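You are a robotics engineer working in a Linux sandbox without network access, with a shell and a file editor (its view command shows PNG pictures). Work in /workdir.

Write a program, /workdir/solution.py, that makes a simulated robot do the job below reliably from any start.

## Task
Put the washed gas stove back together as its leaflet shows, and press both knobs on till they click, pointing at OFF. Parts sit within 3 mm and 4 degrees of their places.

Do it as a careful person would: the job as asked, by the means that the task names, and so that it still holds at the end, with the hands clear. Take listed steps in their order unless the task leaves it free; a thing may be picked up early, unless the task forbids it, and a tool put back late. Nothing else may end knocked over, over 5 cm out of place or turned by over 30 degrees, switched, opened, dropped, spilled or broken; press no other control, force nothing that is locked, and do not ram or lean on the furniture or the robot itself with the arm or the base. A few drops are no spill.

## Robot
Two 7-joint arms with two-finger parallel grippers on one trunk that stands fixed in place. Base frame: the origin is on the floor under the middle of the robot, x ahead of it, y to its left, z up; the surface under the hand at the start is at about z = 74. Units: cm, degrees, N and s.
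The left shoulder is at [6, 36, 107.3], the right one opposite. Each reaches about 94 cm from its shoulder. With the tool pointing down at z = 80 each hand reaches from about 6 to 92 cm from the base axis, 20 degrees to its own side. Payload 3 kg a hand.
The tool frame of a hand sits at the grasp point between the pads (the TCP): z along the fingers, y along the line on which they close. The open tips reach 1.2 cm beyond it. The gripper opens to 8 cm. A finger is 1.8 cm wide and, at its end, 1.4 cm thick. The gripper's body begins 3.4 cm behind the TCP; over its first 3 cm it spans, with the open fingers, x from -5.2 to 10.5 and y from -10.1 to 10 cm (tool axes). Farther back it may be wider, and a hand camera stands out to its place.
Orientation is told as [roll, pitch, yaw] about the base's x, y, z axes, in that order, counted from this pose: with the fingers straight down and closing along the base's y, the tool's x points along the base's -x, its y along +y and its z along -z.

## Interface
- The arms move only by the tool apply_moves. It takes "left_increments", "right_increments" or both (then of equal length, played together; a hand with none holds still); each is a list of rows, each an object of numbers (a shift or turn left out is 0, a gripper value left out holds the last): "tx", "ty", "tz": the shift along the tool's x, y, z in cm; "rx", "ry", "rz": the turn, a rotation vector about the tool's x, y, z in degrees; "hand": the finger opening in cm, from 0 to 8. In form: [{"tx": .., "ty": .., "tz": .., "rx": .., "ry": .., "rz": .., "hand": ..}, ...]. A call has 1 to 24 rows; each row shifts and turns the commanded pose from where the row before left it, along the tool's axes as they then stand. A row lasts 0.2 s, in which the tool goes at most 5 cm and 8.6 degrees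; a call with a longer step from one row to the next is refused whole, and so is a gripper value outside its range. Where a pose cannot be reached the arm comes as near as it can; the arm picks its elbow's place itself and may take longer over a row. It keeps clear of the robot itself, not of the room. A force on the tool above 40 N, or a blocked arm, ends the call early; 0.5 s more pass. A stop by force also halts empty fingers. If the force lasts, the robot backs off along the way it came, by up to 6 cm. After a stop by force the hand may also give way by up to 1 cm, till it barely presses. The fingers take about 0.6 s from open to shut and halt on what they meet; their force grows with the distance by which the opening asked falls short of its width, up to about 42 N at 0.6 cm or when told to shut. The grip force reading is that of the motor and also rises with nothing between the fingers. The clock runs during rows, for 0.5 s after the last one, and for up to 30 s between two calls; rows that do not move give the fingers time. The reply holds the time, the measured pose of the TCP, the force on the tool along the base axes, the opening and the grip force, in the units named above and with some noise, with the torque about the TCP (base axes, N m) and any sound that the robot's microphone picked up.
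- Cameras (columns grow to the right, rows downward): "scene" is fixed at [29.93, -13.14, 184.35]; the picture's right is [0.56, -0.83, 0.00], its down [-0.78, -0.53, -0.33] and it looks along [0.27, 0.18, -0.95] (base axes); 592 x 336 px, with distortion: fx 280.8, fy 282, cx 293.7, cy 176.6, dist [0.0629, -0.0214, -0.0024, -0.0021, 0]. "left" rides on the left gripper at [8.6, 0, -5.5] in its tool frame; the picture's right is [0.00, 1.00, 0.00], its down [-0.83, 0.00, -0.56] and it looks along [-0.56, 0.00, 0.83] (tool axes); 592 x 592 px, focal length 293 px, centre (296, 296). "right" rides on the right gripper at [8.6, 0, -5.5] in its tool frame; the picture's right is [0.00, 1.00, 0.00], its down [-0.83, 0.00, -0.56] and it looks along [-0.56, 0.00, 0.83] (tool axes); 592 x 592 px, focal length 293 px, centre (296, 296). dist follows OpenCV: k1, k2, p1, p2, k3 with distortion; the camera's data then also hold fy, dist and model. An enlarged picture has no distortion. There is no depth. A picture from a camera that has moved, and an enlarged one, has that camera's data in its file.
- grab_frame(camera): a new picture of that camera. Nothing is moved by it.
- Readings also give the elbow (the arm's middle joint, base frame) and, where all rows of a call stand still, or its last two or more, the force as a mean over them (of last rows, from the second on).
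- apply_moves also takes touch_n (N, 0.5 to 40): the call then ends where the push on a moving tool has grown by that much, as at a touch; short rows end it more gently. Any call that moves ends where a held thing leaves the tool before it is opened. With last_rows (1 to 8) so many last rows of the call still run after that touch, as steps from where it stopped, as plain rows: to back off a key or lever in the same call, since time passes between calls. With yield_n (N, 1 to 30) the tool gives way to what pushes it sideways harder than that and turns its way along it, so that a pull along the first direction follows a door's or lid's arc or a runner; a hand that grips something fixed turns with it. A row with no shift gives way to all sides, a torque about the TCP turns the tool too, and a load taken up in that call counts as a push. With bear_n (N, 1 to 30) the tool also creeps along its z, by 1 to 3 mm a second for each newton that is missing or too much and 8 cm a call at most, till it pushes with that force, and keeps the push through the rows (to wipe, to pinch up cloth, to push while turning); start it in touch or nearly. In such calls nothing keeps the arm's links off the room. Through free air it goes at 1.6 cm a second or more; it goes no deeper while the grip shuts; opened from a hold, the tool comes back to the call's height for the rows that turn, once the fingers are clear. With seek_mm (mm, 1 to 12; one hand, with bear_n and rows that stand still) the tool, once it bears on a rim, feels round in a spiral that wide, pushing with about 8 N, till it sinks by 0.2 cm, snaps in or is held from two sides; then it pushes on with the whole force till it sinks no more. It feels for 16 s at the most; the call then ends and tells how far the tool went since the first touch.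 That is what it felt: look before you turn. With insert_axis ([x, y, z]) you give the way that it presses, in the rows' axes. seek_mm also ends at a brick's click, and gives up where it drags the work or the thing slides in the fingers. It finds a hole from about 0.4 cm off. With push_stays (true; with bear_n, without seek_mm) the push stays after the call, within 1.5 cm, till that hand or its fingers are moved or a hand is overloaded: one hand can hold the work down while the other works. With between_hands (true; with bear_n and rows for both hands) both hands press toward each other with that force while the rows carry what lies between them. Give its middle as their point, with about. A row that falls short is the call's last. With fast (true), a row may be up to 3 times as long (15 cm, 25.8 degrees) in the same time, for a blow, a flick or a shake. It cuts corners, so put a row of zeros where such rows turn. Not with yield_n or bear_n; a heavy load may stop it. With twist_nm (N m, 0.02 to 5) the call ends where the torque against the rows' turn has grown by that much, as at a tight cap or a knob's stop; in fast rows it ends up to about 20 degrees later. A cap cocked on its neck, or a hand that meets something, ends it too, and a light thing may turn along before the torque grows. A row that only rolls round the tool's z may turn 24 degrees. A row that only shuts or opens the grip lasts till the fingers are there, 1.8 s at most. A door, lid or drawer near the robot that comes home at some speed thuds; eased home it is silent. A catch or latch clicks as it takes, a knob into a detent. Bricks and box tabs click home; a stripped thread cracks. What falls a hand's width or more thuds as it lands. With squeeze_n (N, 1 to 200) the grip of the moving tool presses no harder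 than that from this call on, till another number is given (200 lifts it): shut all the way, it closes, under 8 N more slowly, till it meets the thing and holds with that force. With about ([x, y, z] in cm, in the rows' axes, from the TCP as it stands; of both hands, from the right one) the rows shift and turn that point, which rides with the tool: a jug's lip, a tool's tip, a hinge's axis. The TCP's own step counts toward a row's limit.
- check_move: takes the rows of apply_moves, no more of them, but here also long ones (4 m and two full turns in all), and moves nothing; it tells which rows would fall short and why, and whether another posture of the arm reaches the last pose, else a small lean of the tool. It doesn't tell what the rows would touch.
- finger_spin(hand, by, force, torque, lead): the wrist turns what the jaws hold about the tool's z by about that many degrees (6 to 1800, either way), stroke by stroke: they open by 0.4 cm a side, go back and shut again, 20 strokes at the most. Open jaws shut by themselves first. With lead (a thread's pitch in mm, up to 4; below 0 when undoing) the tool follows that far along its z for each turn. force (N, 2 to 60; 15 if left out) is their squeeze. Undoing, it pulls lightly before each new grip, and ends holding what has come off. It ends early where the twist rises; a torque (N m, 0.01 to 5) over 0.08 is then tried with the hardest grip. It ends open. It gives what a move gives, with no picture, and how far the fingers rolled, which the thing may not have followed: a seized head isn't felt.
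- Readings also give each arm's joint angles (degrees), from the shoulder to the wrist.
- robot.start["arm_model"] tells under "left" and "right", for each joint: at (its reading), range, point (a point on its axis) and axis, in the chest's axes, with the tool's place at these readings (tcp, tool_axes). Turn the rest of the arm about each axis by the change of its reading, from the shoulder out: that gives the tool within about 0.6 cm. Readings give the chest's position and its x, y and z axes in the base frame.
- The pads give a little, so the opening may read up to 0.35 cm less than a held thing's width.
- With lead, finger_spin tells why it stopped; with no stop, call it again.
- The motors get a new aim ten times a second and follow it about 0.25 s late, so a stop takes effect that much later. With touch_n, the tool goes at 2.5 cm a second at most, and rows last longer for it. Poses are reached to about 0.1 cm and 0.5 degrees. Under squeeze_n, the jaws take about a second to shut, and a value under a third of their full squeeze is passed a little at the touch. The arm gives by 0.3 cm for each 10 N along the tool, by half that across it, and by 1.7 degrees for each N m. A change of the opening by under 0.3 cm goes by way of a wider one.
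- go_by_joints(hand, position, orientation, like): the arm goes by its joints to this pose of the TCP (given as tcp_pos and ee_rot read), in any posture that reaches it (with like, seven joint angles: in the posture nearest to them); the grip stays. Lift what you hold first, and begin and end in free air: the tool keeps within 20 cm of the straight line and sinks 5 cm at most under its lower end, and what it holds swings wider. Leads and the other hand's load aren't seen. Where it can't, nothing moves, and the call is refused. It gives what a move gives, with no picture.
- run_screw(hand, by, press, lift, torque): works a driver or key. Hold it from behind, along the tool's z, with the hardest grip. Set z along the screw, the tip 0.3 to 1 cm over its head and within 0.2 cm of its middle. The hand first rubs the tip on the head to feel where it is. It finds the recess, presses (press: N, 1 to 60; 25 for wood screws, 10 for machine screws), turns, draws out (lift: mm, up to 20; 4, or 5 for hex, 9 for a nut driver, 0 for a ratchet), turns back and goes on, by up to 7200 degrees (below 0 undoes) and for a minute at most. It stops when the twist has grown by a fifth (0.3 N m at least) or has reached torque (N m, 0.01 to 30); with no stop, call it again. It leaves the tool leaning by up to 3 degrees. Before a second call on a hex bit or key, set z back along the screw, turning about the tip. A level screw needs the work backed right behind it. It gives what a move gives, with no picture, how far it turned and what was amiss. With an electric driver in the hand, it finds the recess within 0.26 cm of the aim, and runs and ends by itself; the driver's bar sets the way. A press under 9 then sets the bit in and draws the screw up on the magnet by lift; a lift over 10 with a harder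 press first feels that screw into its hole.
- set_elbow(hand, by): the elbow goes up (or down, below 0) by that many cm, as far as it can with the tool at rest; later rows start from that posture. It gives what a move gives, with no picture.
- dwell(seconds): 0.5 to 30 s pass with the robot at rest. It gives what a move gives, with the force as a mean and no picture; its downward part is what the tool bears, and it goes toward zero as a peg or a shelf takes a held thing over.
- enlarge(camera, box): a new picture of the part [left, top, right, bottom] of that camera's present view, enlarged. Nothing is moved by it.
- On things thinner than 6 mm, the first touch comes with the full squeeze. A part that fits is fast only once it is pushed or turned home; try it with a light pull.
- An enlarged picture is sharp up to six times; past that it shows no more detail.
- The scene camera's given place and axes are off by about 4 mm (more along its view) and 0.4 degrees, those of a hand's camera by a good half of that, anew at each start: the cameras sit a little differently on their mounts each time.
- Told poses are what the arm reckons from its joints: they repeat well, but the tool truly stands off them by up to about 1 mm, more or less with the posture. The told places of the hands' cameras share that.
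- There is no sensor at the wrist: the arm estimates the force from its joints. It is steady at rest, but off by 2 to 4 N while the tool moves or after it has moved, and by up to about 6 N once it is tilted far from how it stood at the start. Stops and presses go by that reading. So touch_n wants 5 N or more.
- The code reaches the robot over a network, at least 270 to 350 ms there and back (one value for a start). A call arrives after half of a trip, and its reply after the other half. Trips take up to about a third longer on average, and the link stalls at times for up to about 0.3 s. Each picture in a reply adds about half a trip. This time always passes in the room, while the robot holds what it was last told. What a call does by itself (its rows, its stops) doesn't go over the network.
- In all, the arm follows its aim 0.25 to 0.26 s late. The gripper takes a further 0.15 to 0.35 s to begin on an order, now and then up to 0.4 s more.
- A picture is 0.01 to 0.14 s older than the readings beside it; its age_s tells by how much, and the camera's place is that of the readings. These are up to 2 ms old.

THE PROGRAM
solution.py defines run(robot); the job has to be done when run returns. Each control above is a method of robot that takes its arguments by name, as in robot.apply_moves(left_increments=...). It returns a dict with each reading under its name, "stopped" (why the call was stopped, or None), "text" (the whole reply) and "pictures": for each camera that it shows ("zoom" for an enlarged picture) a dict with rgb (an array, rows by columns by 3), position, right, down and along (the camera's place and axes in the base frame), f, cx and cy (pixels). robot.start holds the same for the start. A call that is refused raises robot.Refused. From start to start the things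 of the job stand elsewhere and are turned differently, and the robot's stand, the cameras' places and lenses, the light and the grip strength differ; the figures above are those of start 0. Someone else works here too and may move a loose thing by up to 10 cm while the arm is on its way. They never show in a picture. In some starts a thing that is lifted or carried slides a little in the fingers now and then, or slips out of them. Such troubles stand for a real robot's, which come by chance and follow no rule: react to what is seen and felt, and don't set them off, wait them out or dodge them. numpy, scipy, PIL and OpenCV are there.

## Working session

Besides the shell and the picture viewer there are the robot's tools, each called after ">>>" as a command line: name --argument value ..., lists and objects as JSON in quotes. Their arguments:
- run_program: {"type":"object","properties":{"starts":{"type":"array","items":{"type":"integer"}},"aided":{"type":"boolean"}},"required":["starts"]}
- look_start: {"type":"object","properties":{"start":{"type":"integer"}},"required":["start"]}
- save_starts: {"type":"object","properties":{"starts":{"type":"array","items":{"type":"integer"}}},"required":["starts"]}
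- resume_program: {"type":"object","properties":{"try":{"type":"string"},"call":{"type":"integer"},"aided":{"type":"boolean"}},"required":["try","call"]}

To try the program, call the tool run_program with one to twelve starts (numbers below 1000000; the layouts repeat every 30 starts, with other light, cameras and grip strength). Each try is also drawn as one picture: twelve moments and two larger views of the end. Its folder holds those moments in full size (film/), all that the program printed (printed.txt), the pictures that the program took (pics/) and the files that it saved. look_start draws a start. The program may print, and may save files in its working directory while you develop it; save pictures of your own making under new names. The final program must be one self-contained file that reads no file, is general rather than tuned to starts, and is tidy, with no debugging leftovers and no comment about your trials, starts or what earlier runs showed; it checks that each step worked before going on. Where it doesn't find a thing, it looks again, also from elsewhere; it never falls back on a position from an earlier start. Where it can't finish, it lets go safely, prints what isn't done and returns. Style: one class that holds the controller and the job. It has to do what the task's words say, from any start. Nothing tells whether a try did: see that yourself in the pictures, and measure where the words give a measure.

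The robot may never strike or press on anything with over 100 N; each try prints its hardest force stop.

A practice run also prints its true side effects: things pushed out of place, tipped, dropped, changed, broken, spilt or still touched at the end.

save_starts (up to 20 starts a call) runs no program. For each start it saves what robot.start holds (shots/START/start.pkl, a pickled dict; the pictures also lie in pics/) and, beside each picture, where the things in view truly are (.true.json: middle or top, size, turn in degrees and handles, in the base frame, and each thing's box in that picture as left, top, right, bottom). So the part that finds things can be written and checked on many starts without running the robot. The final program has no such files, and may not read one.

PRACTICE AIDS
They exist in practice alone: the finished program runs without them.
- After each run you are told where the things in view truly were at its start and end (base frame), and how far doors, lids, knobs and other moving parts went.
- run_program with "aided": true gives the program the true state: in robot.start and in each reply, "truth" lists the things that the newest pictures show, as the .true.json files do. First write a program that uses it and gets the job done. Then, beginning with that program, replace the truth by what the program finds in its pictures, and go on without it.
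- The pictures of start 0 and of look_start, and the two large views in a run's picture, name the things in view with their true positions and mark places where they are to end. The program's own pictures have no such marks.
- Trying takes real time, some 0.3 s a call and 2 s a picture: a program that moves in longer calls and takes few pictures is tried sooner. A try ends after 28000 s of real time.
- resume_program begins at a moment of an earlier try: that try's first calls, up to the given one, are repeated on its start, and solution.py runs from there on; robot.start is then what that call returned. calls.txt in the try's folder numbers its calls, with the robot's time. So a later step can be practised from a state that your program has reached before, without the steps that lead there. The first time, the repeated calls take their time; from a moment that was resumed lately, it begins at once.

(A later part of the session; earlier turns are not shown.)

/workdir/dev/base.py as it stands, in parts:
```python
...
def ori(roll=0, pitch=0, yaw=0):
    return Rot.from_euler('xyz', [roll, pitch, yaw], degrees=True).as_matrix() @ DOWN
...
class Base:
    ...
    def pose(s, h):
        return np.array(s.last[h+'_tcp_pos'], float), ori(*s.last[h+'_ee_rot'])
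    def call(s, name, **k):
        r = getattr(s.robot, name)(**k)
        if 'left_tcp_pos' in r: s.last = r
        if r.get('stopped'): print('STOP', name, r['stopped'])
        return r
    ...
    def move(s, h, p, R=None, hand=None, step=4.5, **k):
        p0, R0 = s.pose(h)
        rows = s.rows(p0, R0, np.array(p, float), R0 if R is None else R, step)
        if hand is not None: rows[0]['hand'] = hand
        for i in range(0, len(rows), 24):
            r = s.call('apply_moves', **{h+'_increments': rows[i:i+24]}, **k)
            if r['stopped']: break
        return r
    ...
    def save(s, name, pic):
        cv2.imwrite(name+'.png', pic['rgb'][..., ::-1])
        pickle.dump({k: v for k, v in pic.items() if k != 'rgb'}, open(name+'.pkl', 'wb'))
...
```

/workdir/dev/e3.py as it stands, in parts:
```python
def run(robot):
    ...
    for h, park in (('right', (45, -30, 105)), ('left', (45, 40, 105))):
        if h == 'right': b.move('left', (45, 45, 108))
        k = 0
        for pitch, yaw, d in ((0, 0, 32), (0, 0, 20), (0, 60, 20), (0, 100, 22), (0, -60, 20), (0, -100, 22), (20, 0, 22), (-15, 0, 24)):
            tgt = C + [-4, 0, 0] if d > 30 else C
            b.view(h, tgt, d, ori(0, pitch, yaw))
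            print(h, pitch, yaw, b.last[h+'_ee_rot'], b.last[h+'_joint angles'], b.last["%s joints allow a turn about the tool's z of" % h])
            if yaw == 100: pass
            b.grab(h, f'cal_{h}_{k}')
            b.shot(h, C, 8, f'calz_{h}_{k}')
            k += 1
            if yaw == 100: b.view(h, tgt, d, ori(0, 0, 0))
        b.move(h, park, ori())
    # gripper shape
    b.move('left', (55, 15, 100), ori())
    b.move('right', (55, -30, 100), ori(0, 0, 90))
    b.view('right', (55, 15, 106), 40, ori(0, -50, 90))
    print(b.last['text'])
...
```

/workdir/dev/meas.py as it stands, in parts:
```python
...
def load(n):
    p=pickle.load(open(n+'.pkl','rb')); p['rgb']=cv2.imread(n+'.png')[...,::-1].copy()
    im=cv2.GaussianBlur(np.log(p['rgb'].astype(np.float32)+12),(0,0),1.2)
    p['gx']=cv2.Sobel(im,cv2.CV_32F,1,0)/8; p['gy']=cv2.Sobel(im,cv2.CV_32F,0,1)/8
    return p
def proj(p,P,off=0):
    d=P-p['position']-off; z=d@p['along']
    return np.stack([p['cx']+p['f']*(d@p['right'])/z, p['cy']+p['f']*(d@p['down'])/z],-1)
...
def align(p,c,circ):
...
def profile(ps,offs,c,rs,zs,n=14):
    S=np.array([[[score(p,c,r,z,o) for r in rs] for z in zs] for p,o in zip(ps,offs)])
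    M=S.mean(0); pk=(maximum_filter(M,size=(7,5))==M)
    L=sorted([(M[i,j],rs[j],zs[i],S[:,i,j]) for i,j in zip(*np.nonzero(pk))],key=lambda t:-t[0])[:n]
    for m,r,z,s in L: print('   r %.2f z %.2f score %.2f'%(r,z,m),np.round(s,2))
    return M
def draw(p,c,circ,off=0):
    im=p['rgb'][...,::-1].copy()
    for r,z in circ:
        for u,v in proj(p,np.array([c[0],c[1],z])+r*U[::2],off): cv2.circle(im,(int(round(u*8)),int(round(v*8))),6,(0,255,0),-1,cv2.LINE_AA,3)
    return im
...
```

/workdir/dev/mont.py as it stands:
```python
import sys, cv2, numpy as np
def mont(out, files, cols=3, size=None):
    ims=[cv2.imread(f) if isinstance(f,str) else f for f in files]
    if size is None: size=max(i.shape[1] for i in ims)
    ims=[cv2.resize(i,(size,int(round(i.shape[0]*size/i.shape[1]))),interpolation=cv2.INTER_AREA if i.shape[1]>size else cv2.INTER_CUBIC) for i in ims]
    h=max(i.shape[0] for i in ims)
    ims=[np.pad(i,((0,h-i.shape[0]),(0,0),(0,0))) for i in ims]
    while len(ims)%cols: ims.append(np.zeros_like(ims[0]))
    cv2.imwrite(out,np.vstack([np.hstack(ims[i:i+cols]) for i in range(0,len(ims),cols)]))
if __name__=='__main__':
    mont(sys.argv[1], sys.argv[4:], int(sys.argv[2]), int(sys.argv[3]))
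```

View /workdir/pics/a.png

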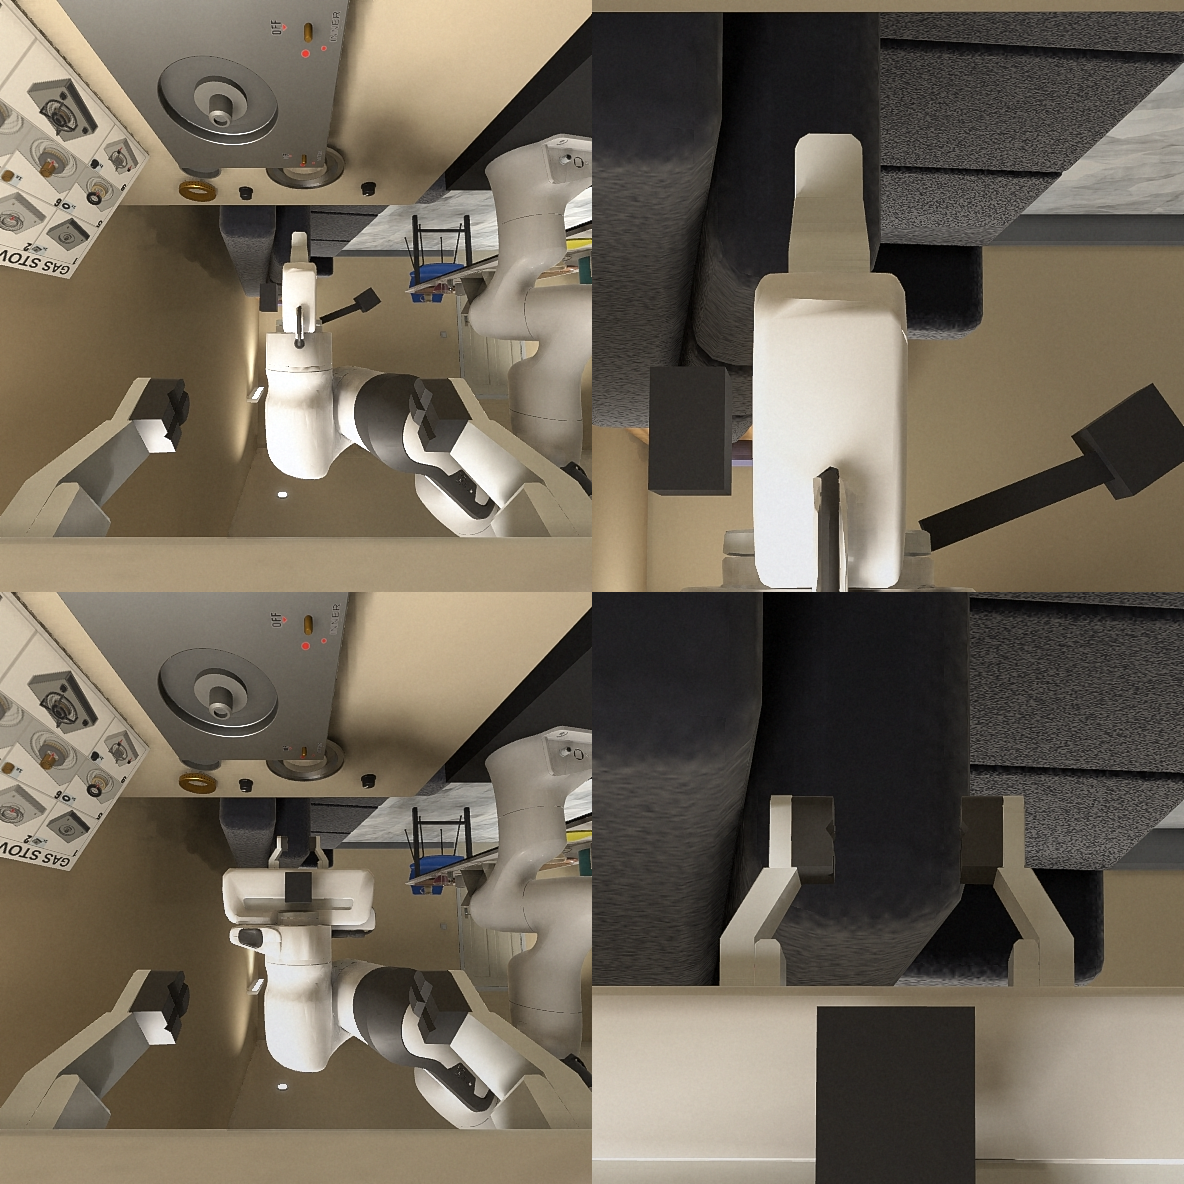

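```bash
cd /workdir && cat > dev/m3.py <<'EOF'
import sys; sys.path.insert(0,'dev')
from meas import *
from mont import mont
from scipy.optimize import least_squares
from scipy.spatial.transform import Rotation as Rot
R='runs/004_start0/'
def cam(p,d):
    M=np.stack([p['right'],p['down'],p['along']],1); u,_,vt=np.linalg.svd(M); M=u@vt
    return p['position']+M@d[:3], M@Rot.from_rotvec(d[3:6],degrees=True).as_matrix()
def pr(p,d,P,sh=0):
    o,M=cam(p,d); q=(P+sh-o)@M
    return np.array([p['cx'],p['cy']])+p['f']*(1+d[6])*q[:,:2]/q[:,2:]+d[7]
def edges(p,uv,w):
    t=np.roll(uv,-1,0)-np.roll(uv,1,0); t/=np.linalg.norm(t,axis=1)[:,None]; n=np.stack([t[:,1],-t[:,0]],1)
    s=np.arange(-w,w+.01,.25); m=(uv[:,None]+s[None,:,None]*n[:,None]).astype(np.float32)
    gx=cv2.remap(p['gx'],m,None,cv2.INTER_CUBIC); gy=cv2.remap(p['gy'],m,None,cv2.INTER_CUBIC)
    g=np.sqrt(((gx*n[:,None,:1]+gy*n[:,None,1:])**2).mean(2)); i=(g*np.exp(-(s/w)**2)).argmax(1); gm=g[np.arange(len(g)),i]
    return uv+s[i][:,None]*n,n,(gm>.012)&(i>0)&(i<len(s)-1)
geo0=np.array([[1.2,83.2],[.9,83.2],[3.4,80.6],[7.5,81.5]])
for h in ('right','left'):
    ps=[load(R+f'calz_{h}_{k}') for k in range(8) if (h,k)!=('right',6)]
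    offs=[align(p,(65.5,11),geo0[[0,2]])[0] for p in ps]
    d=np.zeros(8); c=np.array([65.5,11,0.]); geo=geo0.copy(); sh=-np.array(offs)
    for it,w in enumerate((5,4,3,3)):
        obs=[(k,j)+edges(p,pr(p,d,c+[0,0,z]+r*U,sh[k]),w) for k,p in enumerate(ps) for j,(r,z) in enumerate(geo)]
        def unpack(x): return x[:8],np.r_[x[8:10],0],x[10:18].reshape(4,2),x[18:].reshape(-1,3)
        def res(x):
            d,c,geo,sh=unpack(x)
            return np.concatenate([(((pr(ps[k],d,c+[0,0,geo[j,1]]+geo[j,0]*U,sh[k])-e)*n).sum(1))[ok] for k,j,e,n,ok in obs]+[sh.ravel()*60,d[6:7]*1e5,(geo-geo0).ravel()*5,d[7:]*100])
        x=least_squares(res,np.r_[d,c[:2],geo.ravel(),sh.ravel()],loss='soft_l1',f_scale=.7,x_scale='jac').x
        d,c,geo,sh=unpack(x)
    np.set_printoptions(precision=3,suppress=True,linewidth=150)
    print(h,'cam',d,'c',c,'\n',geo.tolist(),'\n',sh.T,np.median(np.abs(res(x))))
    pickle.dump(d,open(f'dev/cal0_{h}.pkl','wb'))
    # red dots
    Ps=[]
    for k in range(8):
        p=load(R+f'cal_{h}_{k}'); im=p['rgb'].astype(float); red=(im[...,0]>1.8*im[...,1])&(im[...,0]>1.8*im[...,2])&(im[...,0]>50)
        n,l,st,ce=cv2.connectedComponentsWithStats(red.astype(np.uint8)); o,M=cam(p,d)
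        for i in range(1,n):
            v=M@np.r_[(ce[i]-296)/p['f'],1]; P=o+v*(81.5-o[2])/v[2]
            if st[i,4]>8 and P[0]<60 and -5<P[1]<27 and k in(0,3): print(k,P[:2]-c[:2],st[i,4])
EOF
python3 dev/m3.py
```

```text
right cam [-0.111 -0.108 -0.105 -0.19  -0.008  0.213  0.    -0.   ] c [65.357 11.086  0.   ] 
 [[1.2037818173308616, 83.1349411024019], [0.8955446667220135, 83.13237769445989], [3.40517251884149, 80.54303106300162], [7.578088295931058, 81.43596572828221]] 
 [[ 0.028 -0.024  0.004 -0.008 -0.     0.022 -0.009]
 [-0.004 -0.004 -0.001  0.024  0.039 -0.004 -0.016]
 [ 0.042 -0.022 -0.022 -0.038  0.011  0.007  0.005]] 0.23290146947940812
0 [-12.817  12.785] 19
0 [-10.949  13.36 ] 52
3 [ -8.889 -10.647] 32
3 [-12.872  -8.474] 40
3 [-10.997  -7.912] 120
3 [-11.033  13.509] 29
left cam [ 0.127  0.165 -0.244 -0.373  0.048 -0.063  0.    -0.   ] c [65.216 10.937  0.   ] 
 [[1.2045127051607676, 83.12449214800777], [0.8915375681202685, 83.12023342999629], [3.405593618168195, 80.52405422522308], [7.581793505587399, 81.42021199450011]] 
 [[ 0.03  -0.021  0.004 -0.004 -0.005  0.025  0.002 -0.012]
 [ 0.006 -0.016 -0.003  0.026  0.002 -0.004 -0.022  0.012]
 [ 0.037  0.006 -0.064 -0.067 -0.005 -0.005  0.04   0.003]] 0.23728074197596719
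0 [-12.894  12.695] 16
0 [-11.022  13.263] 50
3 [ -8.841 -10.691] 33
3 [-12.835  -8.523] 44
3 [-10.958  -7.956] 127
3 [-11.047  13.376] 23
```

```bash
cd /workdir && cat > dev/m4.py <<'EOF'
import sys; sys.path.insert(0,'dev')
from meas import *
from mont import mont
from scipy.spatial.transform import Rotation as Rot
R='runs/003_start0/'
def cal(p,h):
    d=pickle.load(open(f'dev/cal0_{h}.pkl','rb'))
    M=np.stack([p['right'],p['down'],p['along']],1); u,_,vt=np.linalg.svd(M); M=u@vt
    p['position']=p['position']+M@d[:3]+[0,0,.07]; M=M@Rot.from_rotvec(d[3:6],degrees=True).as_matrix()
    p['right'],p['down'],p['along']=M.T
    return p
def ray(p,u,v): 
    d=p['along']+p['right']*(u-p['cx'])/p['f']+p['down']*(v-p['cy'])/p['f']; return d/np.linalg.norm(d)
def tri(obs):
    A=np.zeros((3,3));b=np.zeros(3)
    for p,u,v in obs:
        d=ray(p,u,v);M=np.eye(3)-np.outer(d,d);A+=M;b+=M@(p['position'])
    return np.linalg.solve(A,b)
if __name__=='__main__':
    np.set_printoptions(precision=2,suppress=True)
    ps=[cal(load(R+'drip_ring'+s),'left') for s in ('_top','_obl')]
    c=(53.7,36.3)
    al=[align(p,c,[(8.6,76.0)]) for p in ps];print(al)
    o=(al[0][0]+al[1][0])/2*[1,1,0]
    profile(ps,[o,o],c,np.arange(4,8.8,.025),np.arange(73.9,76.3,.05),22)
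    ims=[draw(p,c,[],o) for p in ps]
    ps=[cal(load(R+'pan_support'+s),'right') for s in ('_top','_obl')]
    c=(50.3,-22.9)
    profile(ps,[0,0],c,np.arange(7.5,9.5,.025),np.arange(73.9,75.3,.05),6)
    ims+=[draw(p,c,[],0) for p in ps]
    mont('pics/a.png',ims,2,800)
EOF
python3 dev/m4.py
```

```text
[(array([0.07, 0.05, 0.5 ]), np.float64(0.8352224749981546)), (array([ 0.19,  0.  , -0.02]), np.float64(0.7613603335741017))]
   r 8.65 z 75.30 score 0.75 [0.78 0.72]
   r 4.75 z 75.65 score 0.73 [0.7  0.76]
   r 8.58 z 75.95 score 0.69 [0.7  0.67]
   r 7.20 z 75.45 score 0.66 [0.75 0.57]
   r 8.33 z 75.55 score 0.66 [0.73 0.58]
   r 8.48 z 75.05 score 0.65 [0.74 0.57]
   r 5.00 z 74.20 score 0.64 [0.7  0.58]
   r 8.80 z 74.90 score 0.61 [0.78 0.43]
   r 8.13 z 76.25 score 0.60 [0.71 0.49]
   r 7.58 z 74.00 score 0.59 [0.77 0.4 ]
   r 8.60 z 74.65 score 0.58 [0.75 0.41]
   r 6.98 z 76.25 score 0.57 [0.74 0.4 ]
   r 8.70 z 74.35 score 0.57 [0.75 0.39]
   r 6.50 z 74.20 score 0.56 [0.73 0.39]
   r 6.43 z 74.55 score 0.56 [0.72 0.4 ]
   r 4.78 z 73.95 score 0.54 [0.49 0.59]
   r 7.08 z 75.85 score 0.54 [0.75 0.33]
   r 6.30 z 75.05 score 0.51 [0.71 0.31]
   r 7.40 z 74.60 score 0.51 [0.77 0.25]
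   r 6.23 z 75.40 score 0.50 [0.7  0.29]
   r 4.10 z 74.85 score 0.50 [0.45 0.55]
   r 6.08 z 76.15 score 0.48 [0.68 0.27]
   r 8.63 z 74.15 score 0.69 [0.66 0.71]
   r 8.50 z 74.70 score 0.60 [0.67 0.54]
   r 8.93 z 73.90 score 0.58 [0.59 0.57]
   r 8.65 z 74.90 score 0.56 [0.59 0.53]
   r 9.33 z 75.05 score 0.55 [0.48 0.63]
   r 8.38 z 75.25 score 0.54 [0.67 0.42]
```

View /workdir/pics/a.png

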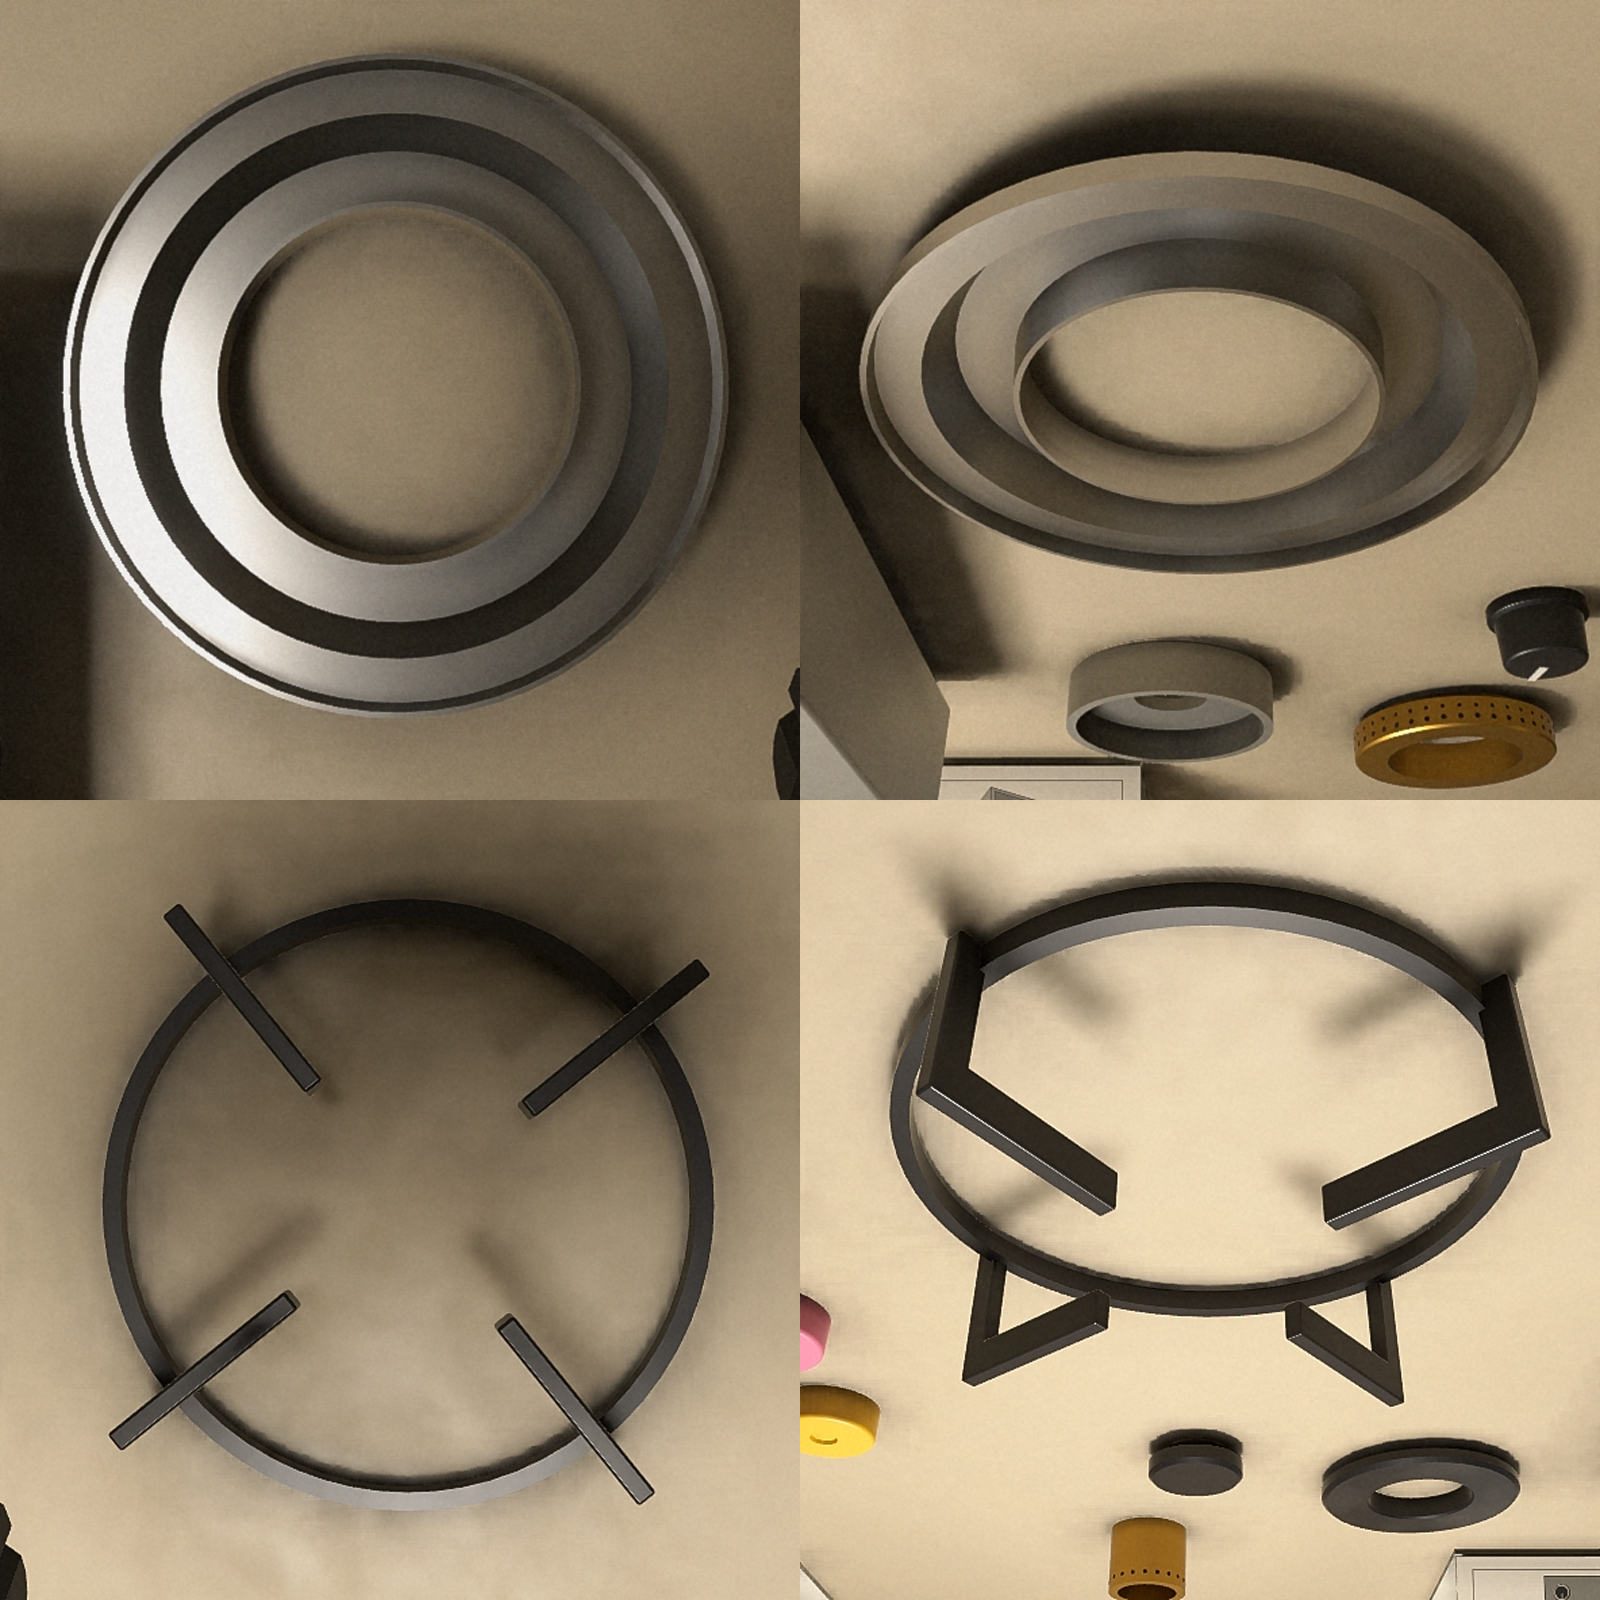

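```bash
cd /workdir && cat > dev/m5.py <<'EOF'
import sys; sys.path.insert(0,'dev')
from m4 import *
from scipy.optimize import least_squares
np.set_printoptions(precision=2,suppress=True)
k=592/800
a,b=[cal(load(R+'pan_support'+s),'right') for s in ('_top','_obl')]
c=np.array([50.3,-22.9,0])
P=[]
for n,u,v in [('outer',(172,911),(925,1089)),('inner',(313,1085),(1108,1212)),('outer',(703,967),(1545,1132)),('inner',(530,1110),(1330,1226)),('outer',(116,1443),(969,1383)),('inner',(289,1300),(1102,1326)),('outer',(647,1497),(1397,1404)),('inner',(506,1324),(1293,1337))]:
    X=tri([(a,u[0]*k,(u[1]-800)*k),(b,(v[0]-800)*k,(v[1]-800)*k)]);P.append(X)
c=np.mean(P,0)*[1,1,0];print(c)
for X in P: print(X-c,np.hypot(*(X-c)[:2]),np.degrees(np.arctan2(X[1]-c[1],X[0]-c[0])))
def onplane(p,u,v,c,ang,off):
    n=np.array([-np.sin(ang),np.cos(ang),0]);d=ray(p,u*k,v*k);t=(off-(p['position']-c)@n)/(d@n);X=p['position']+t*d-c
    return round(X@[np.cos(ang),np.sin(ang),0],2),round(X[2],2)
ang=np.arctan2(*(P[0]-c)[1::-1])
for u,v in [(934,1087),(1115,1208),(1117,1173),(969,1068),(982,972),(964,931)]: print([onplane(b,u-800,v-800,c,ang,o) for o in(.3,)])
profile([a,b],[0,0],c,np.arange(8.2,9.6,.025),np.arange(73.9,75.0,.05),8)
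# drip ring
a,b=[cal(load(R+'drip_ring'+s),'left') for s in ('_top','_obl')]
def circ(pts):
    def res(x):
        out=[]
        for p,u,v in pts:
            d=ray(p,u*k,v*k);X=p['position']+d*(x[3]-p['position'][2])/d[2];out.append(np.hypot(X[0]-x[0],X[1]-x[1])-x[2])
        return out
    r=least_squares(res,[53.7,36.3,7,75]);return r.x,np.abs(r.fun).max()
print('lip',circ([(a,63,384),(a,729,384),(a,396,52),(a,396,716),(b,60,365),(b,738,365),(b,400,574),(b,400,176)]))
print('slope top',circ([(a,124,386),(a,669,386),(a,396,113),(a,396,659),(b,121,378),(b,677,378),(b,400,207),(b,400,537)]))
print('floor out',circ([(a,161,386),(a,633,386),(a,396,151),(a,396,622),(b,156,340),(b,643,340)]))
print('collar out',circ([(a,218,384),(a,581,384),(a,398,201),(a,398,565),(b,213,395),(b,586,395),(b,400,287),(b,400,509)]))
print('collar in',circ([(a,225,384),(a,575,384),(a,398,208),(a,398,557),(b,220,395),(b,579,395),(b,400,292),(b,400,503)]))
print('lip in',circ([(a,79,384),(a,713,384),(a,396,70),(a,396,702),(b,75,360),(b,400,554)]))
EOF
python3 dev/m5.py
```

```text
[ 50.4  -22.77   0.  ]
[-7.74 -6.24 79.14] 9.944439814953808 -141.12985042793775
[-3.15 -2.54 79.2 ] 4.047517674378498 -141.16213519087617
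[-6.25  7.74 79.19] 9.948373249735852 128.94286480629063
[-2.49  3.16 79.19] 4.0205065486541836 128.26495863455082
[ 6.28 -7.74 79.22] 9.963396413106555 -50.92738156703232
[ 2.51 -3.15 79.28] 4.0275010599415255 -51.50730019424563
[ 7.71  6.25 79.29] 9.9216352755835 39.01195750881274
[ 3.14  2.53 79.3 ] 4.031838191533083 38.80284010530723
[(np.float64(9.52), np.float64(78.61))]
[(np.float64(3.49), np.float64(78.63))]
[(np.float64(3.49), np.float64(77.48))]
[(np.float64(8.67), np.float64(77.42))]
[(np.float64(8.77), np.float64(74.17))]
[(np.float64(9.51), np.float64(73.28))]
   r 9.33 z 74.95 score 0.75 [0.72 0.77]
   r 8.75 z 74.10 score 0.69 [0.69 0.69]
   r 8.75 z 74.95 score 0.66 [0.65 0.68]
   r 9.50 z 74.30 score 0.65 [0.73 0.56]
   r 8.43 z 74.45 score 0.64 [0.59 0.69]
   r 9.58 z 74.05 score 0.64 [0.73 0.55]
   r 8.58 z 74.70 score 0.61 [0.68 0.54]
   r 9.03 z 73.90 score 0.61 [0.65 0.57]
lip (array([53.6 , 36.28,  8.62, 76.02]), np.float64(0.053828790555963124))
slope top (array([53.65, 36.28,  7.23, 75.4 ]), np.float64(0.04549433379144485))
floor out (array([53.65, 36.29,  6.5 , 74.22]), np.float64(0.033234473889367955))
collar out (array([53.55, 36.33,  4.84, 75.74]), np.float64(0.16833413931366348))
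collar in (array([53.54, 36.33,  4.65, 75.68]), np.float64(0.10852074052864324))
lip in (array([53.65, 36.26,  8.35, 75.43]), np.float64(0.04498729137177193))
```

```bash
cd /workdir && cat > dev/e4.py <<'EOF'
def run(robot):
    b = Base(robot)
    T = {}
    for t in robot.start['truth']: T[t['name']] = t
    C = np.array([65.3, 11.0])
    def rep(tag, h):
        r = b.last
        print(tag, 't', r['t'], r[h+'_tcp_pos'], r[h+'_ee_rot'], 'F', r[h+'_ft_force'], r[h+'_ft_torque'], 'w', r[h+'_width'], r[h+'_finger_force'], {k: v for k, v in r.items() if not k.startswith(('left_', 'right_', 'chest', 'left j', 'right j')) and k not in ('text', 't', 'truth', 'pictures') and v})
    def truth(n):
        for t in b.last['truth']:
            if t['name'] == n: print('    truth', n, t['centre'], t['yaw'], t['tilt'], t['foot_top_z'])
    def grip(h, w, **k):
        b.call('apply_moves', **{h+'_increments': [{'hand': w}]}, **k)
    def look(h, name, n):
        p = b.robot.grab_frame(camera=h); b.save(name, p['pictures'][h])
        for t in p['truth']:
            if t['name'] == n: print('    truth', n, t['centre'], t['yaw'], t['tilt'], t['foot_top_z'])
    def do(h, n, off, ztip, w0, w1, seat, yaw0=0, yaw1=0, off1=None, pitch=0, c=None, C=C, drop=0):
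        c = np.array(T[n]['centre'][:2] if c is None else c); nm = n.replace(' ', '_')
        R0, R1 = ori(0, pitch, yaw0), ori(0, pitch, yaw1)
        g = np.r_[c + off, 74 + ztip + 1.2]
        b.move(h, np.r_[g[:2], 92], R0, hand=w0)
        b.move(h, g + [0, 0, 3], R0)
        b.move(h, g, R0, touch_n=8); rep(nm + ' at', h)
        grip(h, 0); rep(' shut', h); look(h, nm + '_0', n)
        b.move(h, np.r_[g[:2], 92], R0, step=3); rep(' up', h); look(h, nm + '_1', n)
        q = np.r_[C + (off if off1 is None else off1), seat + ztip + 1.2]
        b.move(h, np.r_[q[:2], 92], R1)
        b.move(h, q + [0, 0, 3.2], R1); rep(' hover', h); look(h, nm + '_2', n)
        b.move(h, q - [0, 0, 0.6 - drop], R1, touch_n=6); rep(' down', h); look(h, nm + '_3', n)
        if n == 'stove knob':
            for i in range(5):
                b.move(h, b.pose(h)[0] - [0, 0, 0.35], R1, touch_n=25); rep(' press', h); look(h, nm + '_p', n)
                if b.last['stopped'] or abs(b.last[h+'_ft_force'][2]) > 25: break
        grip(h, w1); rep(' open', h)
        b.move(h, np.r_[q[:2], 95], R1); look(h, nm + '_4', n)
    b.move('right', (45, -30, 108))
    do('left', 'drip ring', np.array([0, 4.8]), 0.8, 0.9, 0.8, 80.2)
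    do('left', 'burner base', np.array([0, 4.15]), 1.5, 1.5, 1.2, 80.6)
    do('left', 'brass flame ring', np.array([0, -3.8]), 1.0, 2.4, 2.2, 82.3)
    b.move('left', (45, 40, 105), ori())
    do('right', 'burner ring cover', np.array([0, -3.58]), 0.25, 3.2, 3.0, 83.6)
    do('right', 'brass crown', np.array([0, 0]), 2.65, 5.5, 4.8, 81.4, pitch=-8, drop=1.35)
    do('right', 'crown cover', np.array([0, 0]), 0.7, 5.8, 5.2, 84.1)
    u = lambda a: np.array([np.cos(np.radians(a)), np.sin(np.radians(a))])
    do('right', 'pan support', 5 * u(219), 3.8, 2.5, 2.0, 81.5, 39, 45, 5 * u(225))
    b.move('right', (45, -30, 108), ori())
    do('left', 'stove knob', np.array([0, 0]), 0.6, 5.5, 5.0, 82.3, -9, 0, c=(68.9, 49.1), C=np.array([54.1, 21.6]))
EOF
cat dev/base.py dev/e4.py > solution.py
```

```text
(no output)
```

>>> run_program --starts '[0]' --aided true

```text
start 0: the program ran to its end; ended at 189 s after 131 calls; force stops 0; side effects: none; picture: runs/005_start0/film.png
truly, at the start (base frame, cm): drip ring middle [53.7, 36.3, 75.0], turned -89.0 degrees; burner base middle [76.2, 35.0, 75.1], turned 101.0 degrees; brass flame ring middle [81.3, 48.1, 74.9], turned 97.0 degrees; burner ring cover middle [76.9, -12.5, 74.5], turned 112.0 degrees; brass crown middle [84.2, -26.1, 75.7], turned 73.0 degrees; crown cover middle [73.4, -23.4, 74.7], turned 47.0 degrees; pan support middle [50.3, -22.9, 76.6], turned 84.0 degrees; stove knob middle [37.2, 46.8, 75.1], turned -45.0 degrees; stove knob middle [68.9, 49.1, 75.1], turned -99.0 degrees; gas stove middle [64.6, 11.0, 78.6], turned -90.0 degrees
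truly, at the end (base frame, cm): drip ring middle [65.3, 11.0, 81.2], turned -86.0 degrees; burner base middle [65.4, 11.0, 81.7], turned 93.0 degrees; brass flame ring middle [65.3, 11.1, 83.2], turned 97.0 degrees; burner ring cover middle [65.3, 11.0, 84.1], turned 111.0 degrees; brass crown middle [65.4, 11.0, 83.1], turned 73.0 degrees; crown cover middle [65.4, 11.0, 84.8], turned 47.0 degrees; pan support middle [65.4, 11.0, 84.1], turned 90.0 degrees; stove knob middle [54.1, 21.6, 82.8], turned -91.0 degrees; gas stove middle [64.6, 11.0, 78.6], turned -90.0 degrees; green mould lid middle [53.0, -39.5, 74.7], turned -90.0 degrees; pink mould lid middle [61.0, -39.5, 74.7], turned -90.0 degrees; kulfi mould middle [51.9, -50.8, 75.2], turned 164.0 degrees; kulfi mould middle [60.1, -50.7, 75.2], turned 161.0 degrees; yellow mould lid middle [69.0, -39.5, 74.7], turned -90.0 degrees; stove leaflet middle [96.2, 12.3, 87.3], turned -89.0 degrees
; the commanded pose now lies on the row's line, as far along as the tool got"}
    truth pan support [65.4, 11.0, 84.1] 90.0 0 [81.5, 86.7]
 open t 155.2 [61.79, 7.47, 86.5] [-0.2, -0.1, 45.0] F [-1.5, -1.1, 0.2] [0.19, -0.16, -0.04] w 1.98 0.1 {}
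    truth pan support [65.4, 11.0, 84.1] 90.0 0 [81.5, 86.7]
stove_knob at t 166.5 [68.93, 49.13, 75.77] [0.1, -0.3, -8.8] F [-0.6, 1.2, -1.1] [0.12, -0.2, 0.12] w 5.46 0.0 {}
 shut t 167.9 [68.92, 49.13, 75.77] [0.1, -0.3, -8.8] F [-0.3, 1.1, -1.0] [0.13, -0.13, 0.12] w 3.1 41.9 {}
    truth stove knob [37.2, 46.8, 75.1] -45.0 0 [74.0, 76.3]
    truth stove knob [68.9, 49.2, 75.2] -99.0 0 [74.0, 76.3]
 up t 170.5 [68.92, 49.03, 91.99] [0.2, 0.1, -8.8] F [1.3, 0.9, -1.9] [-0.09, 0.01, -0.1] w 3.1 42.0 {}
    truth stove knob [37.2, 46.8, 75.1] -45.0 0 [74.0, 76.3]
    truth stove knob [68.9, 49.1, 91.4] -99.0 0 [90.2, 92.6]
 hover t 174.6 [54.12, 21.61, 87.3] [0.1, -0.2, 0.4] F [-0.8, 1.1, 0.3] [0.03, 0.1, -0.08] w 3.1 41.6 {}
    truth stove knob [37.2, 46.8, 75.1] -45.0 0 [74.0, 76.3]
    truth stove knob [54.1, 21.6, 86.7] -90.0 0 [85.5, 87.8]
 down t 177.5 [54.08, 21.59, 83.47] [0.1, 0.0, -0.1] F [-2.5, -0.6, -0.8] [0.12, -0.23, 0.18] w 3.1 41.9 {'heard': 'snap'}
    truth stove knob [37.2, 46.8, 75.1] -45.0 0 [74.0, 76.3]
    truth stove knob [54.1, 21.6, 82.8] -91.0 0 [81.7, 84.0]
 press t 179.1 [54.08, 21.6, 83.47] [0.1, 0.1, -0.1] F [-7.5, -0.7, 7.6] [0.23, -0.23, 0.15] w 3.1 42.0 {}
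    truth stove knob [37.2, 46.8, 75.1] -45.0 0 [74.0, 76.3]
    truth stove knob [54.1, 21.6, 82.8] -91.0 0 [81.7, 84.0]
 press t 180.7 [54.08, 21.6, 83.47] [-0.1, -0.1, -0.2] F [-9.9, 0.3, 17.1] [0.18, 0.11, 0.14] w 3.1 41.9 {}
    truth stove knob [37.2, 46.8, 75.1] -45.0 0 [74.0, 76.3]
    truth stove knob [54.1, 21.6, 82.8] -91.0 0 [81.7, 84.0]
 press t 182.2 [54.08, 21.59, 83.46] [0.0, -0.3, 0.0] F [-9.5, 3.2, 23.6] [0.13, 0.24, -0.13] w 3.1 42.5 {}
    truth stove knob [37.2, 46.8, 75.1] -45.0 0 [74.0, 76.3]
    truth stove knob [54.1, 21.6, 82.8] -91.0 0 [81.7, 84.0]
 press t 183.8 [54.09, 21.59, 83.45] [-0.2, -0.4, 0.1] F [-14.0, 5.1, 33.8] [0.21, 0.03, 0.06] w 3.1 42.1 {}
    truth stove knob [37.2, 46.8, 75.1] -45.0 0 [74.0, 76.3]
    truth stove knob [54.1, 21.6, 82.8] -91.0 0 [81.7, 84.0]
 open t 186.6 [54.14, 21.61, 83.43] [-0.2, -0.4, 0.2] F [0.4, 1.2, 1.9] [-0.02, 0.09, 0.0] w 4.99 0.1 {}
    truth stove knob [37.2, 46.8, 75.1] -45.0 0 [74.0, 76.3]
    truth stove knob [54.1, 21.6, 82.8] -91.0 0 [81.7, 84.0]
```

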